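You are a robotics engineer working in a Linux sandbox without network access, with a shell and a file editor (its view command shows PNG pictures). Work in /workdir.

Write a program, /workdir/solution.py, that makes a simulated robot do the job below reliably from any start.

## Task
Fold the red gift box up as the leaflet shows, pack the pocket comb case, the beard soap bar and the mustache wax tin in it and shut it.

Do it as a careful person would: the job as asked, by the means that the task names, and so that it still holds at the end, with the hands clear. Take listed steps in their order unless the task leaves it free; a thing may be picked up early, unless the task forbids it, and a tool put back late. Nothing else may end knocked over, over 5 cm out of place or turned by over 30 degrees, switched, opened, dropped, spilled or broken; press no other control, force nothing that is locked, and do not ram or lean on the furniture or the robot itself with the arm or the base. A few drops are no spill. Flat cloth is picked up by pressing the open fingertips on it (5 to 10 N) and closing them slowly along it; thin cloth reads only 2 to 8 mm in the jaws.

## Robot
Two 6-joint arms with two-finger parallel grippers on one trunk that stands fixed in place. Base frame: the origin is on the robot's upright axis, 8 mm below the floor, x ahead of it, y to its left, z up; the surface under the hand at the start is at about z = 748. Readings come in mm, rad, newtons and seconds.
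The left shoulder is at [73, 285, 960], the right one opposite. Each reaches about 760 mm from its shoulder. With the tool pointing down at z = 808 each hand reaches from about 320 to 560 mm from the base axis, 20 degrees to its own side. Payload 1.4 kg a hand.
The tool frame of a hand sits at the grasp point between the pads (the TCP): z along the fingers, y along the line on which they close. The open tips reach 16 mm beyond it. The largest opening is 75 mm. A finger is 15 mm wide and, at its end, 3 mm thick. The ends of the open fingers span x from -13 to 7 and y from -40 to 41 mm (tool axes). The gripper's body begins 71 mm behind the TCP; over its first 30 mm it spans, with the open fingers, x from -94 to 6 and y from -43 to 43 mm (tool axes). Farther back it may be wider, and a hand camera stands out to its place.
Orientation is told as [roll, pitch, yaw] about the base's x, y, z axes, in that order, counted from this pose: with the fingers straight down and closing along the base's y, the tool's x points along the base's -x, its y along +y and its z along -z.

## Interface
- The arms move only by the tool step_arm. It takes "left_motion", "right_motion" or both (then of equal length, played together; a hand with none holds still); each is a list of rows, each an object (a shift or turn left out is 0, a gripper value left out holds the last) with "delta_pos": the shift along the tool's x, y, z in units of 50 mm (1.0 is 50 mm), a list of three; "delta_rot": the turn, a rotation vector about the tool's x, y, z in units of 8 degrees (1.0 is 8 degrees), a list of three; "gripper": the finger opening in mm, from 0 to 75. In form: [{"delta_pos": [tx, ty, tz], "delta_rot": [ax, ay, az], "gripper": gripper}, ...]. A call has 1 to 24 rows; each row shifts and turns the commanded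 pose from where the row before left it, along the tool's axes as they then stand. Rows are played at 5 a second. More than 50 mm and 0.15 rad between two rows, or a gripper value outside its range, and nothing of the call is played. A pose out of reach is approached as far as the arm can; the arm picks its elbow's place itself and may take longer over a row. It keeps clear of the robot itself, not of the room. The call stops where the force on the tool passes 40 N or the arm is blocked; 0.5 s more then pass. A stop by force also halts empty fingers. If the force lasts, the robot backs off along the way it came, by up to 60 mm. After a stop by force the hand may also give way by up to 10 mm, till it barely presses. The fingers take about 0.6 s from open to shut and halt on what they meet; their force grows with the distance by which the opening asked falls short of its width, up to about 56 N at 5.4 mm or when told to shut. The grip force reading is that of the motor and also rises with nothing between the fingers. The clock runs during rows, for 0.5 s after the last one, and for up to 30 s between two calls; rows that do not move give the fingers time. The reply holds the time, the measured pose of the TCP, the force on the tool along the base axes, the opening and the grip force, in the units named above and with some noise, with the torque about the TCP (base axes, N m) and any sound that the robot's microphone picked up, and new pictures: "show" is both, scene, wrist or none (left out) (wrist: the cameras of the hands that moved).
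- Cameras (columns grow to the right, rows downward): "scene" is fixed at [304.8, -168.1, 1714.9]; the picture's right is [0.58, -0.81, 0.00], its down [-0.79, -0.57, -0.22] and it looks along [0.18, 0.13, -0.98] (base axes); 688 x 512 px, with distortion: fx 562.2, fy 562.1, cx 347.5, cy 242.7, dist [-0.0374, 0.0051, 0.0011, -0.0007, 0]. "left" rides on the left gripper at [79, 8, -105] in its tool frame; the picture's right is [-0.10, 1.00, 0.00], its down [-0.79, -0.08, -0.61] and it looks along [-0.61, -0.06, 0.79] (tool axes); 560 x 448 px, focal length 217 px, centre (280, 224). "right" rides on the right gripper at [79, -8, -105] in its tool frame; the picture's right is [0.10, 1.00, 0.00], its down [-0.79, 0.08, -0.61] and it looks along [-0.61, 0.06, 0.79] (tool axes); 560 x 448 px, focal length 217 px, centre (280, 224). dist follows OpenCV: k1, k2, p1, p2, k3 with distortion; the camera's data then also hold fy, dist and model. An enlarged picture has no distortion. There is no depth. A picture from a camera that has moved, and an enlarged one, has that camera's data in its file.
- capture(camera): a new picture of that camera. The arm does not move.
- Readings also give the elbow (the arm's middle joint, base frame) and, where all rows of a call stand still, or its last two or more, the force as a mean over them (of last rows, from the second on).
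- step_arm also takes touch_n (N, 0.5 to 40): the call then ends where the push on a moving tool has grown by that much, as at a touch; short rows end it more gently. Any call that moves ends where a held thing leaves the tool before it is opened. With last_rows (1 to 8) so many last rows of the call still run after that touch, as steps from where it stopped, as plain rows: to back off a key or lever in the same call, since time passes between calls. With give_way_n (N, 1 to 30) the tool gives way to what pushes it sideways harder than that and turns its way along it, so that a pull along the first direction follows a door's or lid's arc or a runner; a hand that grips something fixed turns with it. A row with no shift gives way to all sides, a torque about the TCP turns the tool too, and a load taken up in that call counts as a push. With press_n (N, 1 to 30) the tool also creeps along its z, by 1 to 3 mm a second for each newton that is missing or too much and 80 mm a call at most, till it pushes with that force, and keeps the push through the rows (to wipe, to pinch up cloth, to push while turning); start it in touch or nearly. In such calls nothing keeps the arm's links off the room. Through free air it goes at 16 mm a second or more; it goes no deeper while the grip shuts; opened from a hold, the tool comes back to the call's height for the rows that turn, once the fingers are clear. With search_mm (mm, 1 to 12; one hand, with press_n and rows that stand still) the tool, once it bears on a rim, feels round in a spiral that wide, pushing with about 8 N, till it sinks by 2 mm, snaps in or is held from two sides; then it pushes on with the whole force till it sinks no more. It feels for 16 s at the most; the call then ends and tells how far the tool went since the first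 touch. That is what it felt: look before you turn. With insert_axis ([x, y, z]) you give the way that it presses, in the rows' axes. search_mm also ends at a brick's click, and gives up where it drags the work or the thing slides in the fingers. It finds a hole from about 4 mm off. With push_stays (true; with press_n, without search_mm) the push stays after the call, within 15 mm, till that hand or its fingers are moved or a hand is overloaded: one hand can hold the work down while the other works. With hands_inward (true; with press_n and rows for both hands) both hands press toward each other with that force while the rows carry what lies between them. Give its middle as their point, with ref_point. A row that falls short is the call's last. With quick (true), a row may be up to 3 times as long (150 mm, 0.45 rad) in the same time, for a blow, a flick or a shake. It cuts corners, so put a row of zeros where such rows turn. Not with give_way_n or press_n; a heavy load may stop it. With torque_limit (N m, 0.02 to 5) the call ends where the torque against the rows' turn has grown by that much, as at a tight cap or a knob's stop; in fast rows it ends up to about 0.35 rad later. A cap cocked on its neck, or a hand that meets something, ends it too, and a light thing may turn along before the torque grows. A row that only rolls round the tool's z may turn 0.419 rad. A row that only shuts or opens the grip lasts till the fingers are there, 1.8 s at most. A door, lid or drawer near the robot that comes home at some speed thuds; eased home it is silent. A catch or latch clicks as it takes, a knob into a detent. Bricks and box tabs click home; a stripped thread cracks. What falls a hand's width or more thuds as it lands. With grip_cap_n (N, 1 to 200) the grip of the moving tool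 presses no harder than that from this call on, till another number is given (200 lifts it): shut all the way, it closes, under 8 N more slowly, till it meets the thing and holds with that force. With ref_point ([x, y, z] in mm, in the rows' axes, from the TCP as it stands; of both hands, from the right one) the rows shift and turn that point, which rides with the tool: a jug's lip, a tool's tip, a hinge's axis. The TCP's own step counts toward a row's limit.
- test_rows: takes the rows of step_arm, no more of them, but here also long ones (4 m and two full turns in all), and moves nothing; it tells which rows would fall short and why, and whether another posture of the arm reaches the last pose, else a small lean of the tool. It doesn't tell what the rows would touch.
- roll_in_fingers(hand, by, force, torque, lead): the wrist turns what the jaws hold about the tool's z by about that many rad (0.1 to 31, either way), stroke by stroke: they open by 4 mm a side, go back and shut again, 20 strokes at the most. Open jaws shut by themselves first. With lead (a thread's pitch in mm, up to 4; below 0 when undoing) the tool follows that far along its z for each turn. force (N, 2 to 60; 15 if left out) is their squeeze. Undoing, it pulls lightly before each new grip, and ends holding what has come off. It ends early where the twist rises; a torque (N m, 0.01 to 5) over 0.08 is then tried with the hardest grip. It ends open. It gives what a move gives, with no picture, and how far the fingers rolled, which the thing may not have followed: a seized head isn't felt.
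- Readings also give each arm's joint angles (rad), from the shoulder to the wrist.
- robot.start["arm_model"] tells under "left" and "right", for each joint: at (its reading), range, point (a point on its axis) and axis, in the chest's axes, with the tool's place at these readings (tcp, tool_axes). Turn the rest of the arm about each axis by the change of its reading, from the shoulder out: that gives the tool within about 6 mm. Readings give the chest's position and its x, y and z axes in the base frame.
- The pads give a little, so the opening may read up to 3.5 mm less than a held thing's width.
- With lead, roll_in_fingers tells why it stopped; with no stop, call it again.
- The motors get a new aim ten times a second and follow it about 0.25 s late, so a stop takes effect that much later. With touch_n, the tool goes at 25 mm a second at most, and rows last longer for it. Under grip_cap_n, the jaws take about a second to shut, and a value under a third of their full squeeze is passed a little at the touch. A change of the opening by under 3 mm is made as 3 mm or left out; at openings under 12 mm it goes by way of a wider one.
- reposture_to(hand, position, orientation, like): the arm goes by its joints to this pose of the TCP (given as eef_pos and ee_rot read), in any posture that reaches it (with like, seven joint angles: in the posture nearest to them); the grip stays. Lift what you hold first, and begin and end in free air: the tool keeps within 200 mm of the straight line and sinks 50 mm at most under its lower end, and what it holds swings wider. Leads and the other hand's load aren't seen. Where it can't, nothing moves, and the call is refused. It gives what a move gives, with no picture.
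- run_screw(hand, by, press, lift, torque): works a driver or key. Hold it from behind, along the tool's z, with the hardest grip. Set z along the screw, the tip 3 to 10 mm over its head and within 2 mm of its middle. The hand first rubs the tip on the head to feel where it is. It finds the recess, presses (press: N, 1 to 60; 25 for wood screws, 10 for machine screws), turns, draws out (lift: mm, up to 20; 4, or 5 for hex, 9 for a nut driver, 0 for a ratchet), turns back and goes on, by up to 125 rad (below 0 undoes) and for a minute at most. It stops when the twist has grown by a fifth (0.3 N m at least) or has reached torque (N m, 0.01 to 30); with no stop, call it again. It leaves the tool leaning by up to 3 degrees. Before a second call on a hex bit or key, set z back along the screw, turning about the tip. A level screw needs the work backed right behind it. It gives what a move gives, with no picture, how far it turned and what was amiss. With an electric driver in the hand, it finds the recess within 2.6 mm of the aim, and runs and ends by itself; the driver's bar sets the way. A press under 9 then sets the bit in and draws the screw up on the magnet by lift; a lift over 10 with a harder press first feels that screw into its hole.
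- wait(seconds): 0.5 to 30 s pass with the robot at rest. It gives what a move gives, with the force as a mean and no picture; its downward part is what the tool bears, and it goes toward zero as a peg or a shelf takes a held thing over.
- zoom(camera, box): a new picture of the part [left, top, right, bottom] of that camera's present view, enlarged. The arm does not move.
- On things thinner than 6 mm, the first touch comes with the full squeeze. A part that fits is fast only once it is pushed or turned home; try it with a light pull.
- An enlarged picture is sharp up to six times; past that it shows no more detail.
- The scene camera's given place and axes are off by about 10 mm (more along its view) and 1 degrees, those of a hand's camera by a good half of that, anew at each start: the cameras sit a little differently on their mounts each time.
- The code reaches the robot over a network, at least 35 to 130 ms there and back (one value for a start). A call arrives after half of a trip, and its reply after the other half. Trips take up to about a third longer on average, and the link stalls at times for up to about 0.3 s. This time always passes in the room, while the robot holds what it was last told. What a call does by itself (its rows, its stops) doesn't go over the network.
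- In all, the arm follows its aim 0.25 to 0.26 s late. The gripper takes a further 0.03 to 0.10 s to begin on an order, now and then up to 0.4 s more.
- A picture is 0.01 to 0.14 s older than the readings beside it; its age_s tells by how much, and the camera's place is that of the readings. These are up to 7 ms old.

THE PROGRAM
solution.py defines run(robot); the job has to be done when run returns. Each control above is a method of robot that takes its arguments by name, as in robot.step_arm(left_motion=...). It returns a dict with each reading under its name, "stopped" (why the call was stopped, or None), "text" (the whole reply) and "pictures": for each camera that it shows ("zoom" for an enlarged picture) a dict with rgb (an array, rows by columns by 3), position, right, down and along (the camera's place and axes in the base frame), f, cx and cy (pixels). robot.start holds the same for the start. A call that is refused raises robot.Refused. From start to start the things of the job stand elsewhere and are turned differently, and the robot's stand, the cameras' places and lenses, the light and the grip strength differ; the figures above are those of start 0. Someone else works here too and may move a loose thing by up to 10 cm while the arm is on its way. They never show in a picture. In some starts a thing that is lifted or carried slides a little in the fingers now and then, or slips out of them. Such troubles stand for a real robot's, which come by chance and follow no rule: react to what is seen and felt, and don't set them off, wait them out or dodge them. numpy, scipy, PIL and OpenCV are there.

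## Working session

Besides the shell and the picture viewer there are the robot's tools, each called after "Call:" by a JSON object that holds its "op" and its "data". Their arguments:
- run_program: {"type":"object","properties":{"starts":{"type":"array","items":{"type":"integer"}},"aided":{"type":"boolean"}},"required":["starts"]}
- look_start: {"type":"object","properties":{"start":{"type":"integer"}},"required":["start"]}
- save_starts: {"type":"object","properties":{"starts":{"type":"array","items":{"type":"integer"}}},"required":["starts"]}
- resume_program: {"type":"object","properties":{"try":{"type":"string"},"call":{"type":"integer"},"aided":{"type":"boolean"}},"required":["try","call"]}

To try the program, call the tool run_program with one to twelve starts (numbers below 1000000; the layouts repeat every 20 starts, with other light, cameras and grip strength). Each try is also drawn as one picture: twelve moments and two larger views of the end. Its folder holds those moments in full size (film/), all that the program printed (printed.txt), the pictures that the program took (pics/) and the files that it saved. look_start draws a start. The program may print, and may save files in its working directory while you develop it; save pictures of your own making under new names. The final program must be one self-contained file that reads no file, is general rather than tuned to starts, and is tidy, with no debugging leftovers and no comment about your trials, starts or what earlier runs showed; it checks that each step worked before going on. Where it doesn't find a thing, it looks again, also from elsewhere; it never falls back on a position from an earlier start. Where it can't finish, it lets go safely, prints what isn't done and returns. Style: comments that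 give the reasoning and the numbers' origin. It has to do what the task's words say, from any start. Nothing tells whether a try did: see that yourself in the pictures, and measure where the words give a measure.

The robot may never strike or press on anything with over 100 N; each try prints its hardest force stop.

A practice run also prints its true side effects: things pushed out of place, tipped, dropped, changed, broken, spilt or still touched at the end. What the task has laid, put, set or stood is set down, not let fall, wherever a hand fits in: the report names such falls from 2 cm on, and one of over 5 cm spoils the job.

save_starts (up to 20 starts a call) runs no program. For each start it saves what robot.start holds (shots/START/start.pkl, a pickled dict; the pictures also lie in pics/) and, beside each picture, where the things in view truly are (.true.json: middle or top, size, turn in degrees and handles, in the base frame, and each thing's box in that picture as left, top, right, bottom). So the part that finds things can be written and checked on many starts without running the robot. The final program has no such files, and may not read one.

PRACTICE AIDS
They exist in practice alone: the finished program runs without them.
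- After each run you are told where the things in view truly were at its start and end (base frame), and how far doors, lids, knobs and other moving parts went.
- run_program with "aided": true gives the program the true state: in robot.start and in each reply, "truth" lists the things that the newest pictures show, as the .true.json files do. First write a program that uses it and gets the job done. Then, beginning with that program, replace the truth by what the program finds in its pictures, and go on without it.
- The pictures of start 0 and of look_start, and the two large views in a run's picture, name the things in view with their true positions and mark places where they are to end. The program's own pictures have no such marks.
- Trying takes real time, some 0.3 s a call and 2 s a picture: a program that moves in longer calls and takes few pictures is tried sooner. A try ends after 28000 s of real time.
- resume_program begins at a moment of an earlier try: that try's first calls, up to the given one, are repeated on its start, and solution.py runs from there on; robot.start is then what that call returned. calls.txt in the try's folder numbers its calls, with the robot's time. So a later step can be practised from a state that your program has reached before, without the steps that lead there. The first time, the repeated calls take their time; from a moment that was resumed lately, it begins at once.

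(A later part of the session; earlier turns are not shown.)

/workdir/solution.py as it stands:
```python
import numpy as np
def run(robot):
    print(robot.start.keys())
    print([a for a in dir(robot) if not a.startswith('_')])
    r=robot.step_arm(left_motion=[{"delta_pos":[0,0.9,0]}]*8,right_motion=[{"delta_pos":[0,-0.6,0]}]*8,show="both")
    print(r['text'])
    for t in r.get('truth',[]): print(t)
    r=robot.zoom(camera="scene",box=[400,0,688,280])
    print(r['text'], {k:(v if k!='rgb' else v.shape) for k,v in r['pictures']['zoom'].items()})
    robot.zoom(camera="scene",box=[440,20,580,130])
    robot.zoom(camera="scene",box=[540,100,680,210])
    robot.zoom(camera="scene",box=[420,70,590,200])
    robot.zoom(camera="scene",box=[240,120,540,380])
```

View /workdir/v/m12.png

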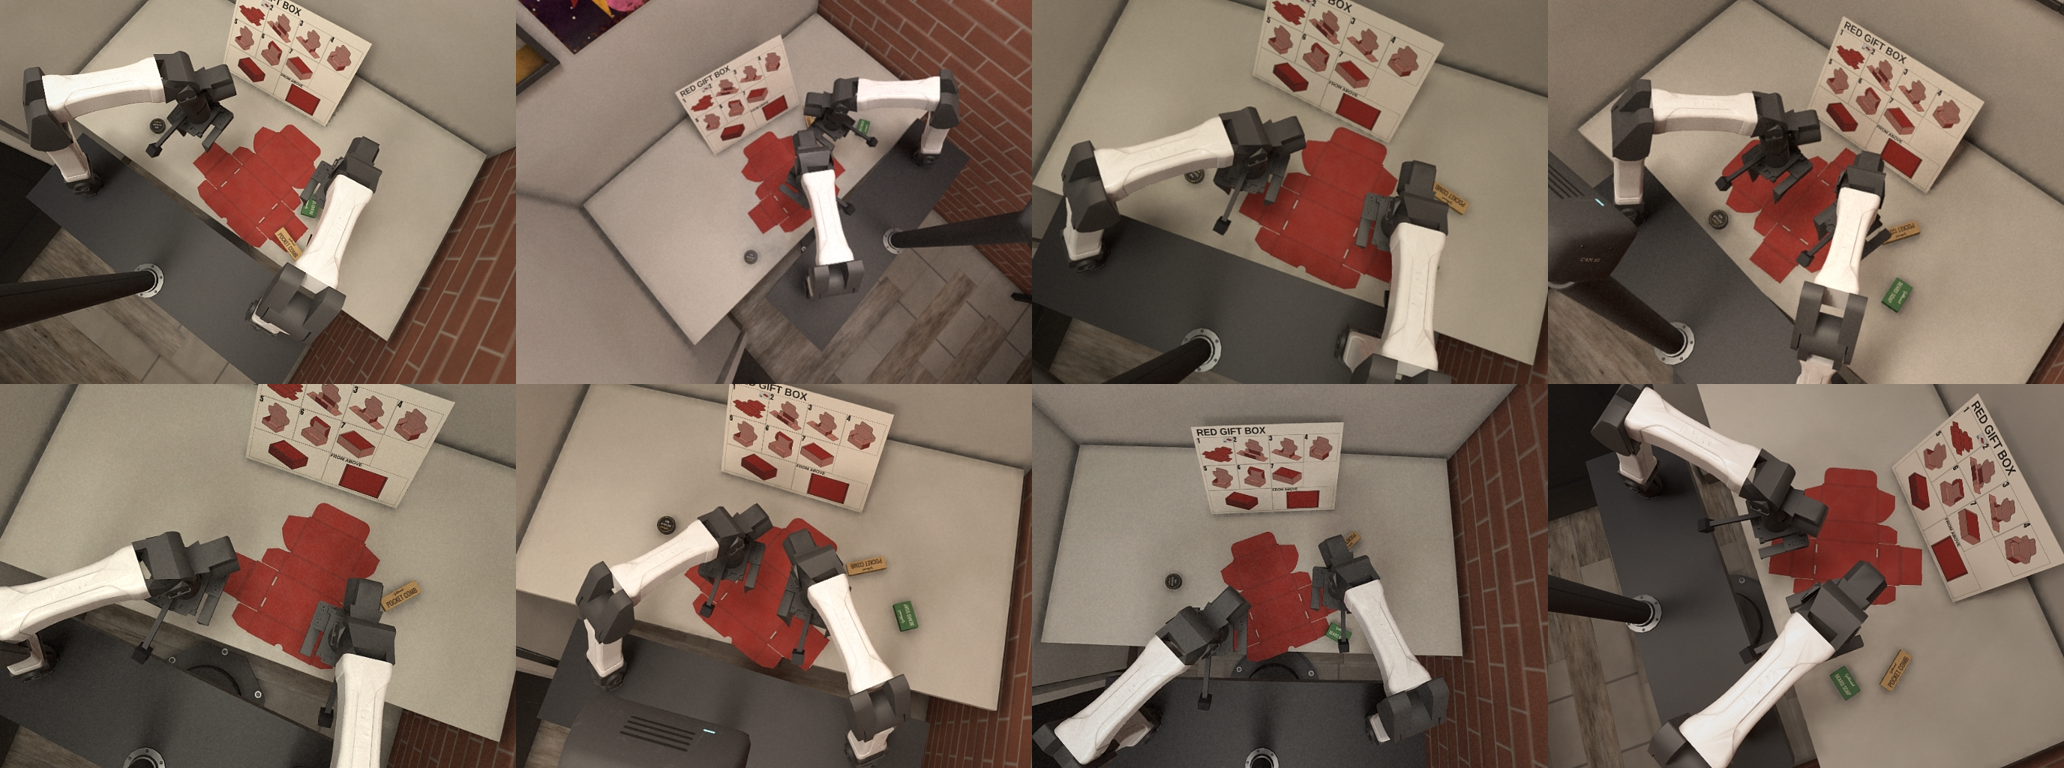

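Call:
{"op": "run_program", "data": {"starts": [9], "aided": true}}

```text
start 9: the program ran to its end; ended at 3 s after 6 calls; force stops 0; side effects: none; picture: runs/003_start9/film.png
truly, at the start (base frame, mm): red gift box middle [417.0, 44.0, 731.0], turned -138.0 degrees; pocket comb case middle [534.0, -263.0, 738.0], turned 2.0 degrees; red gift box inside top [420.0, 41.0, 732.0], turned -138.0 degrees; beard soap bar middle [413.0, -228.0, 740.0], turned 131.0 degrees; mustache wax tin middle [418.0, 331.0, 739.0], turned 18.0 degrees; red gift box right inner wall middle [283.0, -76.0, 731.0], turned to 0.0 degrees (shut 90.0, open 0.0); red gift box right wall top middle [306.0, -55.0, 731.0], turned to 0.0 degrees (shut 90.0, open 0.0); red gift box right back ear middle [391.0, -92.0, 731.0], turned to 0.0 degrees (shut 90.0, open 0.0); red gift box right outer wall middle [330.0, -34.0, 731.0], turned to -0.0 degrees (shut 90.0, open 0.0); red gift box front wall middle [361.0, 107.0, 731.0], turned to 0.0 degrees (shut 90.0, open 0.0); red gift box right front ear middle [279.0, 33.0, 731.0], turned to -0.0 degrees (shut 90.0, open 0.0); red gift box right lid wing middle [455.0, -151.0, 731.0], turned to 0.0 degrees (shut 90.0, open 0.0); red gift box left front ear middle [444.0, 180.0, 731.0], turned to -0.0 degrees (shut 90.0, open 0.0); red gift box back wall middle [474.0, -20.0, 731.0], turned to -0.0 degrees (shut 90.0, open 0.0); red gift box left outer wall middle [505.0, 122.0, 731.0], turned to -0.0 degrees (shut 90.0, open 0.0); red gift box lid middle [530.0, -82.0, 731.0], turned to -0.0 degrees (shut 90.0, open 0.0)
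truly, at the end (base frame, mm): red gift box middle [417.0, 44.0, 731.0], turned -138.0 degrees; pocket comb case middle [534.0, -263.0, 738.0], turned 2.0 degrees; red gift box inside top [420.0, 41.0, 732.0], turned -138.0 degrees; beard soap bar middle [413.0, -228.0, 740.0], turned 131.0 degrees; mustache wax tin middle [418.0, 331.0, 739.0], turned 18.0 degrees; red gift box right lid wing middle [455.0, -151.0, 731.0], turned to 0.0 degrees (shut 90.0, open 0.0); red gift box right back ear middle [391.0, -92.0, 731.0], turned to 0.0 degrees (shut 90.0, open 0.0); red gift box right inner wall middle [283.0, -76.0, 731.0], turned to 0.0 degrees (shut 90.0, open 0.0); red gift box right wall top middle [306.0, -55.0, 731.0], turned to 0.0 degrees (shut 90.0, open 0.0); red gift box right outer wall middle [330.0, -34.0, 731.0], turned to -0.0 degrees (shut 90.0, open 0.0); red gift box tuck flap middle [584.0, -142.0, 731.0], turned to -0.0 degrees (shut 90.0, open 0.0); red gift box lid middle [530.0, -82.0, 731.0], turned to -0.0 degrees (shut 90.0, open 0.0)
truly, parts that move: red gift box right inner wall turns from 90 (shut) to 0 (open) degrees: 0 at the start, 0 to 0 on the way, 0 at the end; red gift box right wall top turns from 90 (shut) to 0 (open) degrees: 0 at the start, 0 to 0 on the way, 0 at the end; red gift box right back ear turns from 90 (shut) to 0 (open) degrees: 0 at the start, 0 to 0 on the way, 0 at the end; red gift box right outer wall turns from 90 (shut) to 0 (open) degrees: -0 at the start, -0 to -0 on the way, -0 at the end; red gift box front wall turns from 90 (shut) to 0 (open) degrees: 0 at the start, 0 to 0 on the way, 0 at the end; red gift box right front ear turns from 90 (shut) to 0 (open) degrees: -0 at the start, -0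 to -0 on the way, -0 at the end; red gift box right lid wing turns from 90 (shut) to 0 (open) degrees: 0 at the start, 0 to 0 on the way, 0 at the end; red gift box left front ear turns from 90 (shut) to 0 (open) degrees: -0 at the start, -0 to -0 on the way, -0 at the end
axes: [[1.0, 0.0, 0.0], [0.0, 1.0, 0.0], [0.0, 0.0, 1.0]]
{'name': 'red gift box', 'centre': [417.0, 44.0, 731.0], 'size': [176.0, 112.0, 2.0], 'yaw': -138.0, 'tilt': 0, 'foot_top_z': [730.0, 732.0]}
{'name': 'pocket comb case', 'centre': [534.0, -263.0, 738.0], 'size': [105.0, 34.0, 16.0], 'yaw': 2.0, 'tilt': 0, 'foot_top_z': [730.0, 746.0]}
{'name': 'red gift box inside', 'top': [420.0, 41.0, 732.0], 'size': [137.0, 86.0], 'yaw': -138.0}
{'name': 'beard soap bar', 'centre': [413.0, -228.0, 740.0], 'size': [72.0, 46.0, 19.0], 'yaw': 131.0, 'tilt': 0, 'foot_top_z': [730.0, 749.0]}
{'name': 'mustache wax tin', 'centre': [418.0, 331.0, 739.0], 'size': [51.0, 51.0, 18.0], 'yaw': 18.0, 'tilt': 0, 'foot_top_z': [730.0, 748.0]}
{'name': 'red gift box right lid wing', 'centre': [455.0, -151.0, 731.0], 'handles': [[448.0, -173.0, 731.0]], 'moves': 'turns', 'axis': [-0.67, 0.75, 0.0], 'pivot': [470.0, -135.0, 731.0], 'now': 0.0, 'shut_open': [90.0, 0.0]}
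{'name': 'red gift box right back ear', 'centre': [391.0, -92.0, 731.0], 'handles': [[374.0, -102.0, 731.0]], 'moves': 'turns', 'axis': [-0.67, 0.75, 0.0], 'pivot': [410.0, -77.0, 731.0], 'now': 0.0, 'shut_open': [90.0, 0.0]}
{'name': 'red gift box right inner wall', 'centre': [283.0, -76.0, 731.0], 'handles': [[268.0, -90.0, 731.0]], 'moves': 'turns', 'axis': [-0.67, 0.75, 0.0], 'pivot': [305.0, -57.0, 731.0], 'now': 0.0, 'shut_open': [90.0, 0.0]}
{'name': 'red gift box right wall top', 'centre': [306.0, -55.0, 731.0], 'moves': 'turns', 'axis': [-0.67, 0.75, 0.0], 'pivot': [308.0, -54.0, 731.0], 'now': 0.0, 'shut_open': [90.0, 0.0]}
{'name': 'red gift box right outer wall', 'centre': [330.0, -34.0, 731.0], 'moves': 'turns', 'axis': [-0.67, 0.75, 0.0], 'pivot': [352.0, -15.0, 731.0], 'now': -0.0, 'shut_open': [90.0, 0.0]}
{'name': 'red gift box tuck flap', 'centre': [584.0, -142.0, 731.0], 'handles': [[596.0, -156.0, 731.0]], 'moves': 'turns', 'axis': [-0.75, -0.67, 0.0], 'pivot': [566.0, -123.0, 731.0], 'now': -0.0, 'shut_open': [90.0, 0.0]}
{'name': 'red gift box lid', 'centre': [530.0, -82.0, 731.0], 'moves': 'turns', 'axis': [-0.75, -0.67, 0.0], 'pivot': [493.0, -41.0, 731.0], 'now': -0.0, 'shut_open': [90.0, 0.0]}
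1.78 times; it has an f, cx and cy of its own {'position': array([ 272. , -136.1, 1708.2]), 'right': array([ 0.7624, -0.6471,  0.    ]), 'down': array([-0.6308, -0.7433, -0.2226]), 'along': array([ 0.1441,  0.1697, -0.9749]), 'f': 933.7, 'cx': 25.1, 'cy': 442.6, 'age_s': 0.033, 'rgb': (510, 688, 3)}
```

```bash
cd /workdir; ls runs/003_start9 runs/003_start9/*/; cat runs/003_start9/calls.txt; head -30 runs/003_start9/printed.txt | cut -c1-400; python3 -c "
from PIL import Image
import glob
fs=sorted(glob.glob('runs/003_start9/pics/*zoom*.png'))
M=Image.new('RGB',(688*2,512*2))
for i,f in enumerate(fs[1:]):
    M.paste(Image.open(f),((i%2)*688,(i//2)*512))
M.save('v/a.png')
"
```

```text
runs/003_start9:
calls.txt
film
film.png
pics
printed.txt
solution.py

runs/003_start9/film/:
00_0s.png
01_0s.png
02_0s.png
03_2s.png
04_2s.png
05_2s.png
06_2s.png
07_2s.png
08_2s.png
09_3s.png
10_3s.png
11_3s.png

runs/003_start9/pics/:
000_left.json
000_left.png
000_right.json
000_right.png
000_scene.json
000_scene.png
001_left.json
001_left.png
001_right.json
001_right.png
001_scene.json
001_scene.png
002_zoom.json
002_zoom.png
003_zoom.json
003_zoom.png
004_zoom.json
004_zoom.png
005_zoom.json
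005_zoom.png
006_zoom.json
006_zoom.png
1 2.2 s step_arm
2 2.3 s zoom
3 2.4 s zoom
4 2.5 s zoom
5 2.6 s zoom
6 2.7 s zoom
dict_keys(['stopped', 'text', 'time_s', 'left_eef_pos', 'left_ee_rot', 'left_wrist_force', 'left_wrist_torque', 'left_gripper_width', 'left_gripper_force', 'left_joint angles', 'left_elbow', 'right_eef_pos', 'right_ee_rot', 'right_wrist_force', 'right_wrist_torque', 'right_gripper_width', 'right_gripper_force', 'right_joint angles', 'right_elbow', 'chest position', 'chest axes', 'truth', 'pictures
['Refused', 'start']
time_s: 2.2
left_eef_pos: [301.1, 504.1, 998.1]
left_ee_rot: [0.014, -0.002, 0.0]
left_wrist_force: [-1.0, -1.6, -1.0]
left_wrist_torque: [0.0, -0.04, 0.01]
left_gripper_width: 75.0
left_gripper_force: 0.1
left_joint angles: [-0.616, 0.298, 0.0, 1.408, 1.426, 1.581, -0.616]
left_elbow: [139.9, 355.9, 1212.2]
right_eef_pos: [299.5, -379.8, 975.0]
right_ee_rot: [0.0, 0.004, -0.002]
right_wrist_force: [-1.0, 0.6, 0.3]
right_wrist_torque: [-0.04, -0.02, -0.01]
right_gripper_width: 75.0
right_gripper_force: 0.2
right_joint angles: [-0.274, 0.089, 0.0, 1.754, 1.302, 1.571, -0.272]
right_elbow: [101.8, -312.2, 1223.1]
left joints allow a turn about the tool's z of: [1.396, -2.793]
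right joints allow a turn about the tool's z of: [2.443, -1.745]
chest position: [-0.1, 0.0, 960.1]
chest axes: [[1.0, 0.0, 0.0], [0.0, 1.0, 0.0], [0.0, 0.0, 1.0]]
{'name': 'red gift box', 'centre': [417.0, 44.0, 731.0], 'size': [176.0, 112.0, 2.0], 'yaw': -138.0, 'tilt': 0, 'foot_top_z': [730.0, 732.0]}
{'name': 'pocket comb case', 'centre': [534.0, -263.0, 738.0], 'size': [105.0, 34.0, 16.0], 'yaw': 2.0, 'tilt': 0, 'foot_top_z': [730.0, 746.0]}
{'name': 'red gift box inside', 'top': [420.0, 41.0, 732.0], 'size': [137.0, 86.0], 'yaw': -138.0}
{'name': 'beard soap bar', 'centre': [413.0, -228.0, 740.0], 'size': [72.0, 46.0, 19.0], 'yaw': 131.0, 'tilt': 0, 'foot_top_z': [730.0, 749.0]}
{'name': 'mustache wax tin', 'centre': [418.0, 331.0, 739.0], 'size': [51.0, 51.0, 18.0], 'yaw': 18.0, 'tilt': 0, 'foot_top_z': [730.0, 748.0]}
{'name': 'red gift box right lid wing', 'centre': [455.0, -151.0, 731.0], 'handles': [[448.0, -173.0, 731.0]], 'moves': 'turns', 'axis': [-0.67, 0.75, 0.0], 'pivot': [470.0, -135.0, 731.0], 'now': 0.0, 'shut_open': [90.0, 0.0]}
{'name': 'red gift box right back ear', 'centre': [391.0, -92.0, 731.0], 'handles': [[374.0, -102.0, 731.0]], 'moves': 'turns', 'axis': [-0.67, 0.75, 0.0], 'pivot': [410.0, -77.0, 731.0], 'now': 0.0, 'shut_open': [90.0, 0.0]}
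```

View /workdir/v/a.png

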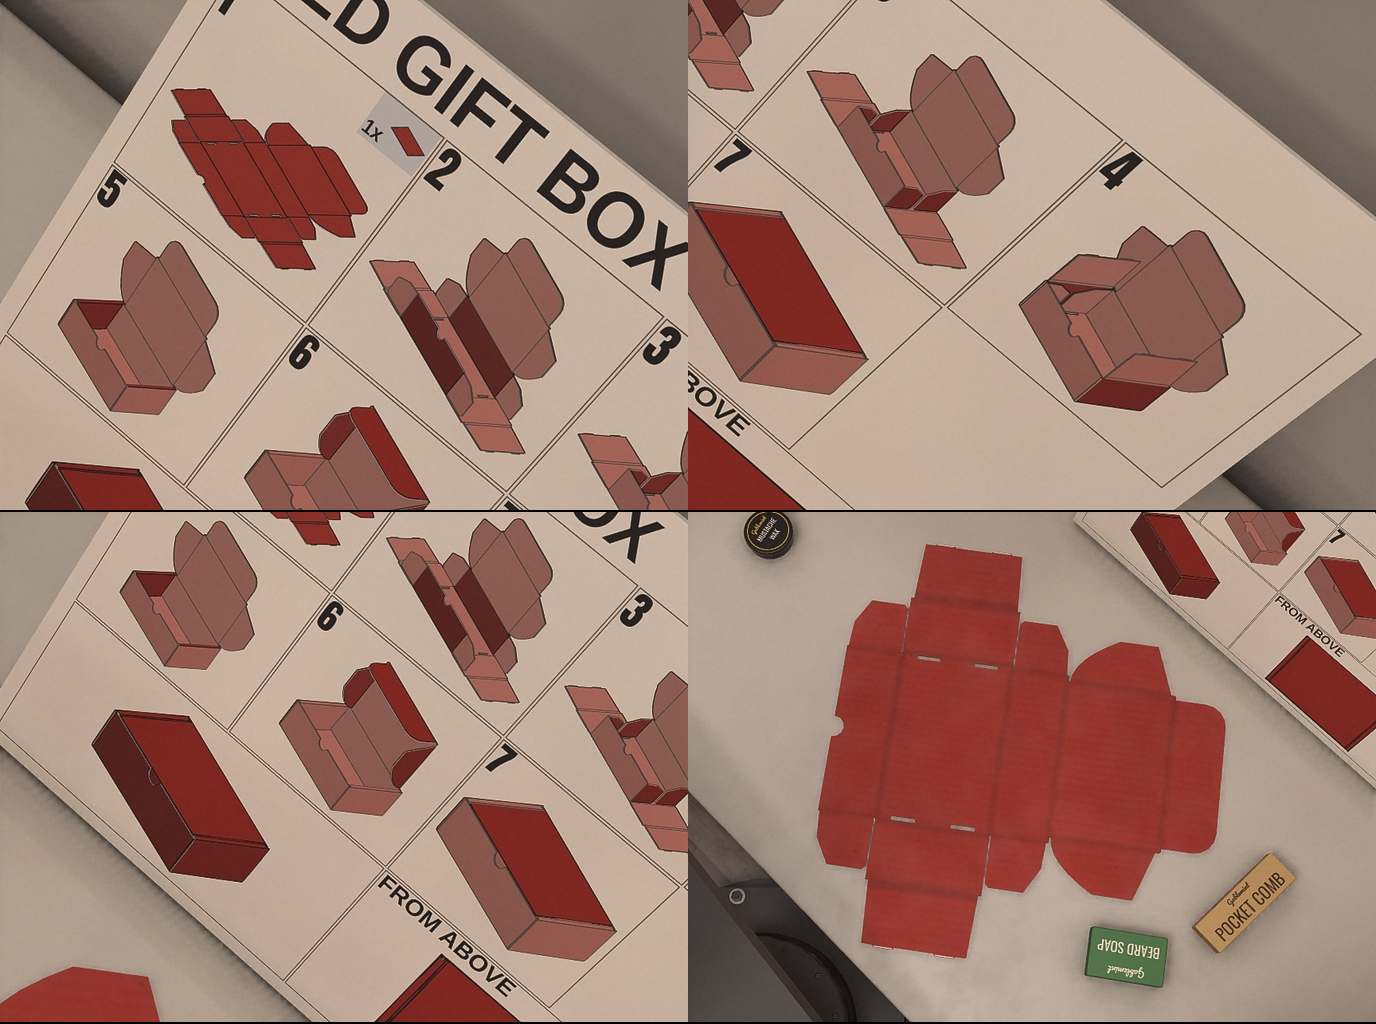

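View /workdir/runs/003_start9/film.png

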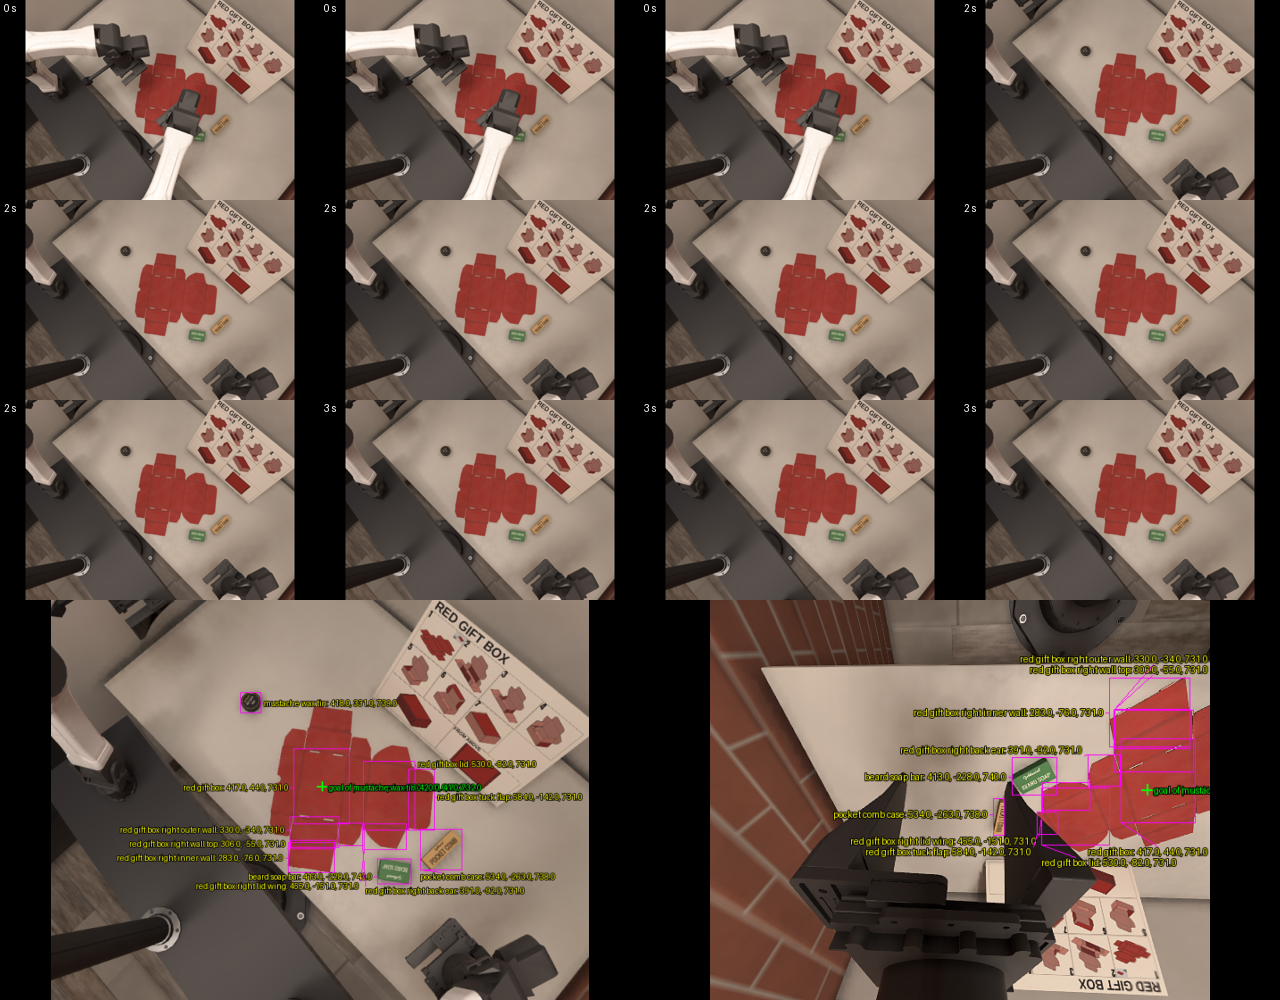

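```bash
mkdir -p /workdir/dev && cd /workdir/dev && cat > kin.py <<'E'
import numpy as np
from scipy.spatial.transform import Rotation as Rot

def rotv(v): return Rot.from_rotvec(v).as_matrix()
def logr(R): return Rot.from_matrix(R).as_rotvec()
def pose(R=None, p=(0, 0, 0)):
    T = np.eye(4)
    if R is not None: T[:3, :3] = R
    T[:3, 3] = p
    return T
def unit(v):
    v = np.asarray(v, float); return v / np.linalg.norm(v)
DOWN = np.diag([-1., 1., -1.])
def read_pose(r, h):
    return pose(Rot.from_euler('xyz', r[h + '_ee_rot']).as_matrix() @ DOWN, r[h + '_eef_pos'])
def tool(z, x=None, y=None):
    z = unit(z)
    if x is not None:
        x = unit(np.asarray(x, float) - z * np.dot(x, z)); y = np.cross(z, x)
    else:
        y = unit(np.asarray(y, float) - z * np.dot(y, z)); x = np.cross(y, z)
    return np.c_[x, y, z]
REAL = [0, 1, 3, 4, 5, 6]
class Chain:
    def __init__(s, m, chest=(0, 0, 960)):
        c = np.array(chest, float)
        s.q0 = np.array(m['at'])[REAL]; s.lim = np.array(m['range'])[REAL]
        s.pt = np.array(m['point'])[REAL] + c
        s.ax = np.array([unit(a) for a in np.array(m['axis'])[REAL]])
        u, _, vt = np.linalg.svd(np.array(m['tool_axes']).T)
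        s.T0 = pose(u @ vt, np.array(m['tcp']) + c)
    def fk(s, q, jac=False):
        T = np.eye(4); A = []; P = []
        for a, p, d in zip(s.ax, s.pt, np.asarray(q) - s.q0):
            A.append(T[:3, :3] @ a); P.append(T[:3, :3] @ p + T[:3, 3])
            R = rotv(a * d); T = T @ pose(R, p - R @ p)
        T = T @ s.T0
        if not jac: return T
        A = np.array(A); P = np.array(P)
        return T, np.vstack([np.cross(A, T[:3, 3] - P).T, A.T]), P
    def ik(s, T, q):
        q = np.array(q, float); W = np.array([1, 1, 1, 200, 200, 200.])
        for _ in range(60):
            C, J, _ = s.fk(q, True)
            e = np.r_[T[:3, 3] - C[:3, 3], logr(T[:3, :3] @ C[:3, :3].T)] * W
            if np.linalg.norm(e) < 0.02: break
            J = J * W[:, None]
            d = np.linalg.solve(J.T @ J + 25 * np.eye(6), J.T @ e)
            q = np.clip(q + d * min(1, 0.4 / np.abs(d).max()), s.lim[:, 0], s.lim[:, 1])
        return q, np.linalg.norm(e)
def between(A, B, t):
    return pose(A[:3, :3] @ rotv(t * logr(A[:3, :3].T @ B[:3, :3])), A[:3, 3] + t * (B[:3, 3] - A[:3, 3]))
def row(A, B, g=None):
    D = np.linalg.inv(A) @ B
    r = {'delta_pos': (D[:3, 3] / 50).tolist(), 'delta_rot': (logr(D[:3, :3]) / np.radians(8)).tolist()}
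    if g is not None: r['gripper'] = float(g)
    return r
E
cat > e1.py <<'E'
import pickle, time, os
LOG=[]
def run(robot):
    print(os.getcwd(), os.listdir('.'))
    r=robot.start
    ch={h:Chain(r['arm_model'][h],r['chest position']) for h in ('left','right')}
    cmd={h:read_pose(r,h) for h in ch}
    def go(show='none',g=None,**tg):
        n=1
        for h,T in tg.items():
            n=max(n,int(np.ceil(np.linalg.norm(T[:3,3]-cmd[h][:3,3])/35)),int(np.ceil(np.linalg.norm(logr(T[:3,:3].T@cmd[h][:3,:3]))/0.14)))
        kw={h+'_motion':[row(between(cmd[h],T,i/n),between(cmd[h],T,(i+1)/n),g) for i in range(n)] for h,T in tg.items()}
        t=time.time()
        r=robot.step_arm(show=show,**kw)
        for h,T in tg.items():
            cmd[h]=T
            M=read_pose(r,h); F=ch[h].fk(np.array(r[h+'_joint angles'])[REAL])
            print(h,r['time_s'],'rt %.1f'%(time.time()-t),r['stopped'],'err',np.round(M[:3,3]-T[:3,3],1),np.round(np.degrees(logr(M[:3,:3]@T[:3,:3].T)),1),'fk',np.round(F[:3,3]-M[:3,3],1),'F',r[h+'_wrist_force'])
        LOG.append((dict(cmd),r))
        return r
    go(left=pose(DOWN,[300,450,980]),right=pose(DOWN,[300,-400,980]))
    for i in range(3): go(left=cmd['left'])
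    for i in range(6): go(left=pose(None,[1,0,0])@cmd['left'])
    for i in range(6): go(left=pose(None,[0,0,1])@cmd['left'])
    for i in range(4): go(left=pose(None,[0,-2,0])@cmd['left'])
    for i in range(4): go(left=pose(None,[0,0,20*(-1)**i])@cmd['left'])
    # blank in fine zooms
    for bx in [[270,125,410,230],[270,205,410,310],[270,270,410,375],[370,165,510,270],[370,240,510,345]]:
        LOG.append((None,robot.zoom(camera='scene',box=bx)))
    # gripper seen from the scene camera
    sc=robot.start['pictures']['scene']
    def zoom_at(p,w):
        d=p-sc['position']; z=d@sc['along']; u=sc['cx']+sc['f']*(d@sc['right'])/z; v=sc['cy']+sc['f']*(d@sc['down'])/z
        LOG.append((None,robot.zoom(camera='scene',box=[int(u-w),int(v-w*.75),int(u+w),int(v+w*.75)])))
    for R in [tool([.7,-.7,0],x=[0,0,-1]),tool([.7,-.7,0],x=[.7,.7,0])]:
        go(left=pose(R,[400,-60,1000]),g=40,show='wrist')
        zoom_at(cmd['left'][:3,3]-70*R[:,2],110)
        zoom_at(cmd['left'][:3,3]-10*R[:,2],40)
    pickle.dump(LOG,open('log.pkl','wb'))
E
cat kin.py e1.py > ../solution.py
```

```text
(no output)
```

Call:
{"op": "run_program", "data": {"starts": [9], "aided": true}}

```text
start 9: the program ran to its end; ended at 28 s after 35 calls; force stops 0; side effects: none; picture: runs/004_start9/film.png
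truly, at the start (base frame, mm): red gift box middle [417.0, 44.0, 731.0], turned -138.0 degrees; pocket comb case middle [534.0, -263.0, 738.0], turned 2.0 degrees; red gift box inside top [420.0, 41.0, 732.0], turned -138.0 degrees; beard soap bar middle [413.0, -228.0, 740.0], turned 131.0 degrees; mustache wax tin middle [418.0, 331.0, 739.0], turned 18.0 degrees; red gift box right inner wall middle [283.0, -76.0, 731.0], turned to 0.0 degrees (shut 90.0, open 0.0); red gift box right wall top middle [306.0, -55.0, 731.0], turned to 0.0 degrees (shut 90.0, open 0.0); red gift box right back ear middle [391.0, -92.0, 731.0], turned to 0.0 degrees (shut 90.0, open 0.0); red gift box right outer wall middle [330.0, -34.0, 731.0], turned to -0.0 degrees (shut 90.0, open 0.0); red gift box front wall middle [361.0, 107.0, 731.0], turned to 0.0 degrees (shut 90.0, open 0.0); red gift box right front ear middle [279.0, 33.0, 731.0], turned to -0.0 degrees (shut 90.0, open 0.0); red gift box right lid wing middle [455.0, -151.0, 731.0], turned to 0.0 degrees (shut 90.0, open 0.0); red gift box left front ear middle [444.0, 180.0, 731.0], turned to -0.0 degrees (shut 90.0, open 0.0); red gift box back wall middle [474.0, -20.0, 731.0], turned to -0.0 degrees (shut 90.0, open 0.0); red gift box left outer wall middle [505.0, 122.0, 731.0], turned to -0.0 degrees (shut 90.0, open 0.0); red gift box lid middle [530.0, -82.0, 731.0], turned to -0.0 degrees (shut 90.0, open 0.0)
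truly, at the end (base frame, mm): red gift box middle [417.0, 44.0, 731.0], turned -138.0 degrees; pocket comb case middle [534.0, -263.0, 738.0], turned 2.0 degrees; red gift box inside top [420.0, 41.0, 732.0], turned -138.0 degrees; beard soap bar middle [413.0, -228.0, 740.0], turned 131.0 degrees; mustache wax tin middle [418.0, 331.0, 739.0], turned 18.0 degrees; red gift box right back ear middle [391.0, -92.0, 731.0], turned to 0.0 degrees (shut 90.0, open 0.0); red gift box right outer wall middle [330.0, -34.0, 731.0], turned to -0.0 degrees (shut 90.0, open 0.0); red gift box right wall top middle [306.0, -55.0, 731.0], turned to 0.0 degrees (shut 90.0, open 0.0); red gift box back wall middle [474.0, -20.0, 731.0], turned to -0.0 degrees (shut 90.0, open 0.0); red gift box right inner wall middle [283.0, -76.0, 731.0], turned to 0.0 degrees (shut 90.0, open 0.0); red gift box right lid wing middle [455.0, -151.0, 731.0], turned to 0.0 degrees (shut 90.0, open 0.0); red gift box right front ear middle [279.0, 33.0, 731.0], turned to -0.0 degrees (shut 90.0, open 0.0); red gift box lid middle [530.0, -82.0, 731.0], turned to -0.0 degrees (shut 90.0, open 0.0); red gift box front wall middle [361.0, 107.0, 731.0], turned to 0.0 degrees (shut 90.0, open 0.0); red gift box left back ear middle [555.0, 55.0, 731.0], turned to 0.0 degrees (shut 90.0, open 0.0); red gift box left outer wall middle [505.0, 122.0, 731.0], turned to -0.0 degrees (shut 90.0, open 0.0)
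truly, parts that move: red gift box right inner wall turns from 90 (shut) to 0 (open) degrees: 0 at the start, 0 to 0 on the way, 0 at the end; red gift box right wall top turns from 90 (shut) to 0 (open) degrees: 0 at the start, 0 to 0 on the way, 0 at the end; red gift box right back ear turns from 90 (shut) to 0 (open) degrees: 0 at the start, 0 to 0 on the way, 0 at the end; red gift box right outer wall turns from 90 (shut) to 0 (open) degrees: -0 at the start, -0 to -0 on the way, -0 at the end; red gift box front wall turns from 90 (shut) to 0 (open) degrees: 0 at the start, 0 to 0 on the way, 0 at the end; red gift box right front ear turns from 90 (shut) to 0 (open) degrees: -0 at the start, -0 to -0 on the way, -0 at the end; red gift box right lid wing turns from 90 (shut) to 0 (open) degrees: 0 at the start, 0 to 0 on the way, 0 at the end; red gift box left front ear turns from 90 (shut) to 0 (open) degrees: -0 at the start, -0 to -0 on the way, -0 at the end
[-1.1  2.3 -0.5] [-0.3  0.  -0.2] fk [-0.3 -0.1 -0.4] F [-2.5, 1.2, -0.5]
left 3.1 rt 0.4 None err [-3.  -2.  -0.9] [0.4 0.6 0.3] fk [ 0.   0.4 -0. ] F [-1.8, -1.4, -0.2]
left 4.0 rt 0.4 None err [-3.  -2.  -0.9] [0.4 0.6 0.3] fk [ 0.   0.4 -0. ] F [-1.8, 0.3, -0.7]
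left 4.8 rt 0.4 None err [-3.  -2.  -0.9] [0.4 0.6 0.3] fk [ 0.   0.4 -0. ] F [-1.6, -0.8, -0.3]
left 5.6 rt 0.4 None err [-2.7 -1.3 -0.7] [0.5 0.6 0.3] fk [-0.1  0.3  0. ] F [-0.8, -0.3, -0.7]
left 6.3 rt 0.6 None err [-2.6 -1.2 -0.7] [0.5 0.5 0.2] fk [0.2 0.3 0.1] F [0.0, -0.3, 0.1]
left 7.1 rt 0.4 None err [-2.4 -0.9  0.2] [0.6 0.3 0.2] fk [-0.1 -0.2  0.3] F [-2.2, -1.1, -1.6]
left 7.9 rt 0.4 None err [-2.8 -0.4  0.3] [0.6 0.3 0.2] fk [-0.1  0.3  0.3] F [-2.2, -0.5, -0.2]
left 8.7 rt 0.4 None err [-2.5  0.1  0.4] [0.6 0.2 0.1] fk [ 0.1 -0.1  0.2] F [-1.7, -0.4, -0.1]
left 9.5 rt 0.4 None err [-2.3  0.4  0.6] [0.6 0.2 0.1] fk [-0.   0.2  0.3] F [-1.4, 0.1, -0.9]
left 10.2 rt 0.4 None err [-2.5  0.3  0.3] [0.6 0.2 0.1] fk [-0.3  0.1  0.1] F [-1.4, -0.4, 0.1]
left 11.0 rt 0.4 None err [-2.5  0.6  0. ] [0.6 0.2 0.2] fk [-0.1 -0.1  0.4] F [-2.1, -0.6, -1.1]
left 11.8 rt 0.7 None err [-2.4  0.6  0. ] [0.7 0.1 0.2] fk [ 0.1 -0.   0.1] F [-1.2, -0.3, -0.1]
left 12.6 rt 0.4 None err [-2.1  1.1  0.1] [0.7 0.1 0.2] fk [ 0.2 -0.3 -0.3] F [-1.3, -1.1, -0.5]
left 13.4 rt 0.4 None err [-2.1  0.5  0.3] [0.7 0.2 0.1] fk [-0.3  0.1 -0.2] F [-1.7, -1.1, -1.4]
left 14.2 rt 0.4 None err [-1.9  1.   0.3] [0.7 0.1 0.1] fk [-0.1 -0.2  0.3] F [-1.3, -0.5, -0.6]
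left 14.9 rt 0.4 None err [-1.5  2.3  0.2] [0.7 0.1 0.1] fk [-0.3  0.1  0.4] F [-1.2, -0.4, 0.1]
left 15.7 rt 0.4 None err [-0.8  3.1  0.2] [ 0.7  0.1 -0. ] fk [ 0.5 -0.4  0.2] F [0.4, 0.8, 0.7]
left 16.5 rt 0.4 None err [0.  4.  0.1] [ 0.7  0.1 -0. ] fk [ 0.1 -0.2  0.3] F [0.7, -0.3, 0.2]
left 17.3 rt 0.6 None err [1.1 3.7 0. ] [ 0.7  0.1 -0.1] fk [0.  0.1 0.4] F [0.0, 0.3, 0.0]
left 18.1 rt 0.4 None err [-2.2  1.5 -3. ] [ 0.4  0.7 -0. ] fk [-0.1 -0.1  0.1] F [-0.8, 0.4, -0.7]
left 18.9 rt 0.4 None err [-1.   2.   0.7] [ 0.4  0.6 -0. ] fk [-0.2 -0.1  0.2] F [1.2, 1.0, 0.8]
left 19.6 rt 0.4 None err [-2.5  1.5 -2.6] [ 0.3  0.7 -0. ] fk [-0.  -0.2  0.2] F [-0.7, 0.0, -1.5]
left 20.4 rt 0.4 None err [-1.   2.2  0.8] [ 0.4  0.5 -0. ] fk [ 0.1 -0.1  0.1] F [1.3, 1.1, 1.2]
left 24.5 rt 2.0 None err [-1.7  4.2 -3.1] [ 0.3  0.7 -0. ] fk [0.1 0.2 0.6] F [-0.3, 1.7, 0.1]
left 27.7 rt 1.9 None err [ 1.2 -0.5  5.3] [-0.8  0.2  0. ] fk [-0.1  0.4  0.7] F [0.6, 0.8, 1.6]
```

```bash
cd /workdir; head -2 runs/004_start9/printed.txt; ls runs/004_start9; cat > dev/mont.py <<'E'
import sys
from PIL import Image, ImageDraw
import os
# usage: mont.py cols width files...
c=int(sys.argv[1]); w=int(sys.argv[2]); fs=sys.argv[3:]
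h=int(w*0.78)
M=Image.new('RGB',(c*w,h*((len(fs)+c-1)//c)))
for i,f in enumerate(fs):
    im=Image.open(f).convert('RGB'); s=min(w/im.width,h/im.height); im=im.resize((int(im.width*s),int(im.height*s)),Image.LANCZOS)
    g=float(os.environ.get('G',1))
    if g!=1: im=im.point(lambda v:int(255*(v/255)**g))
    ImageDraw.Draw(im).text((3,3),os.path.basename(f)[:-4],fill=(255,255,0))
    M.paste(im,((i%c)*w,(i//c)*h))
M.save('/workdir/v/a.png')
E
G=0.6 python3 dev/mont.py 3 600 $(ls runs/004_start9/pics/*.png | tail -6)
```

```text
/workdir/runs/004_start9 ['.link', 'solution.py', 'printed.txt', 'pics']
left 2.4 rt 1.2 None err [-3.1 -2.4 -0.7] [0.4 0.6 0.2] fk [0.4 0.3 0.3] F [-0.9, -1.4, -0.9]
calls.txt
film
film.png
log.pkl
pics
printed.txt
solution.py
```

View /workdir/v/a.png

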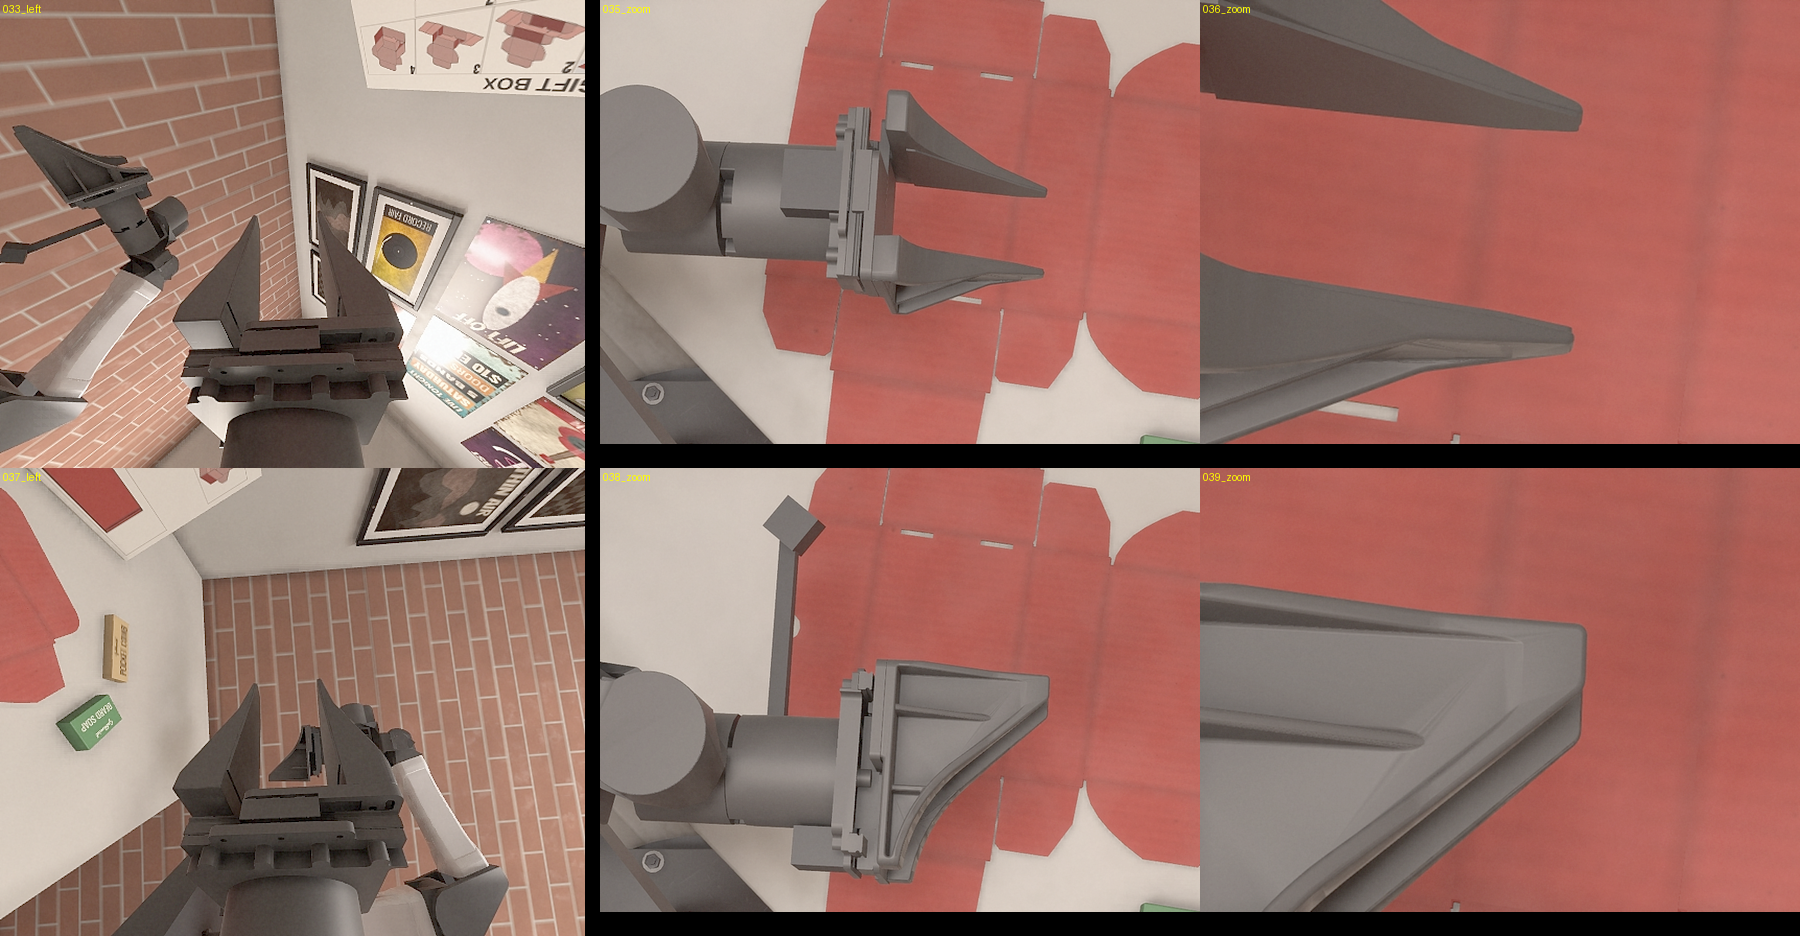

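```bash
cd /workdir; cat > dev/geo.py <<'E'
import json,pickle,numpy as np,cv2
from collections import defaultdict
S=[]
for s in range(20):
    T={}
    for c in ['scene','left','right']:
        for t in json.load(open(f'shots/{s}/pics/000_{c}.true.json'))['things']: T[t['name']]=t
    P={}
    for n,t in T.items():
        if not n.startswith('red gift box'): continue
        for k in ('centre','pivot','top'):
            if k in t: P[n[13:]+':'+k]=np.array(t[k][:2])
        if 'handles' in t: P[n[13:]+':h']=np.array(t['handles'][0][:2])
    S.append([P,np.array(T['red gift box']['centre'][:2]),np.radians(T['red gift box']['yaw'])])
for it in range(5):
    A=defaultdict(list)
    for P,c,a in S:
        R=np.array([[np.cos(a),-np.sin(a)],[np.sin(a),np.cos(a)]])
        for k,p in P.items(): A[k].append(R.T@(p-c))
    M={k:np.mean(v,0) for k,v in A.items()}
    for s in S:
        X=np.array([M[k] for k in s[0]]);Y=np.array(list(s[0].values()))
        x=X-X.mean(0);y=Y-Y.mean(0);a=np.arctan2((x[:,0]*y[:,1]-x[:,1]*y[:,0]).sum(),(x*y).sum())
        R=np.array([[np.cos(a),-np.sin(a)],[np.sin(a),np.cos(a)]]);s[1]=Y.mean(0)-R@X.mean(0);s[2]=a
print('; '.join(f'{k} {np.round(M[k],1)}' for k in sorted(M)))
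pickle.dump((M,[(s[1],s[2]) for s in S]),open('dev/truthgeo.pkl','wb'))
L=pickle.load(open('runs/004_start9/log.pkl','rb'))
Z=[r['pictures']['zoom'] for c,r in L if c is None][:5]
c,a=S[9][1:]; R=np.array([[np.cos(a),-np.sin(a)],[np.sin(a),np.cos(a)]])
k=3
U,V=np.meshgrid(np.arange(-240*k,240*k)/k,np.arange(310*k,-150*k,-1)/k)
W=np.dstack([c[0]+R[0,0]*U+R[0,1]*V,c[1]+R[1,0]*U+R[1,1]*V,731.5+0*U])
out=np.zeros(U.shape+(3,),np.uint8)
for z in Z:
    d=W-z['position'];zz=d@z['along'];u=z['cx']+z['f']*(d@z['right'])/zz-.5;v=z['cy']+z['f']*(d@z['down'])/zz-.5
    im=cv2.remap(z['rgb'],u.astype('f'),v.astype('f'),cv2.INTER_CUBIC);m=(u>2)&(v>2)&(u<z['rgb'].shape[1]-3)&(v<z['rgb'].shape[0]-3)
    out[m]=im[m]
cv2.imwrite('v/rect.png',out[...,::-1])
E
python3 dev/geo.py
```

```text
:centre [0. 0.]; back wall:centre [-0.  85.2]; back wall:pivot [-0.  56.1]; front wall:centre [  0.1 -84.7]; front wall:pivot [ -0. -56.]; inside:top [0. 4.]; left back ear:centre [-110.4   83.5]; left back ear:h [-130.    79.6]; left back ear:pivot [-85.8  85.6]; left front ear:centre [-110.5  -83.3]; left front ear:h [-130.   -79.4]; left front ear:pivot [-86.  -85.4]; left inner wall:centre [-179.6   -0. ]; left inner wall:h [-2.005e+02  1.000e-01]; left inner wall:pivot [-1.509e+02  1.000e-01]; left lid wing:centre [-101.8  170.5]; left lid wing:h [-122.3  182.2]; left lid wing:pivot [-80.1 168.3]; left outer wall:centre [-1.176e+02  1.000e-01]; left outer wall:pivot [-88.3   0.1]; left wall top:centre [-1.488e+02  1.000e-01]; left wall top:pivot [-1.464e+02  1.000e-01]; lid:centre [  0. 169.]; lid:pivot [  0.2 114.3]; right back ear:centre [110.5  83.4]; right back ear:h [129.9  79.6]; right back ear:pivot [86.  85.6]; right front ear:centre [110.6 -83.4]; right front ear:h [129.8 -79.4]; right front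 ear:pivot [ 85.9 -85.4]; right inner wall:centre [1.796e+02 1.000e-01]; right inner wall:h [2.007e+02 1.000e-01]; right inner wall:pivot [1.511e+02 1.000e-01]; right lid wing:centre [101.6 170.8]; right lid wing:h [122.  182.2]; right lid wing:pivot [ 79.9 168.1]; right outer wall:centre [117.4   0.2]; right outer wall:pivot [88.3  0.1]; right wall top:centre [148.8  -0. ]; right wall top:pivot [1.464e+02 1.000e-01]; tuck flap:centre [-1.000e-01  2.498e+02]; tuck flap:h [  0.4 267.9]; tuck flap:pivot [  0.3 223.7]
```

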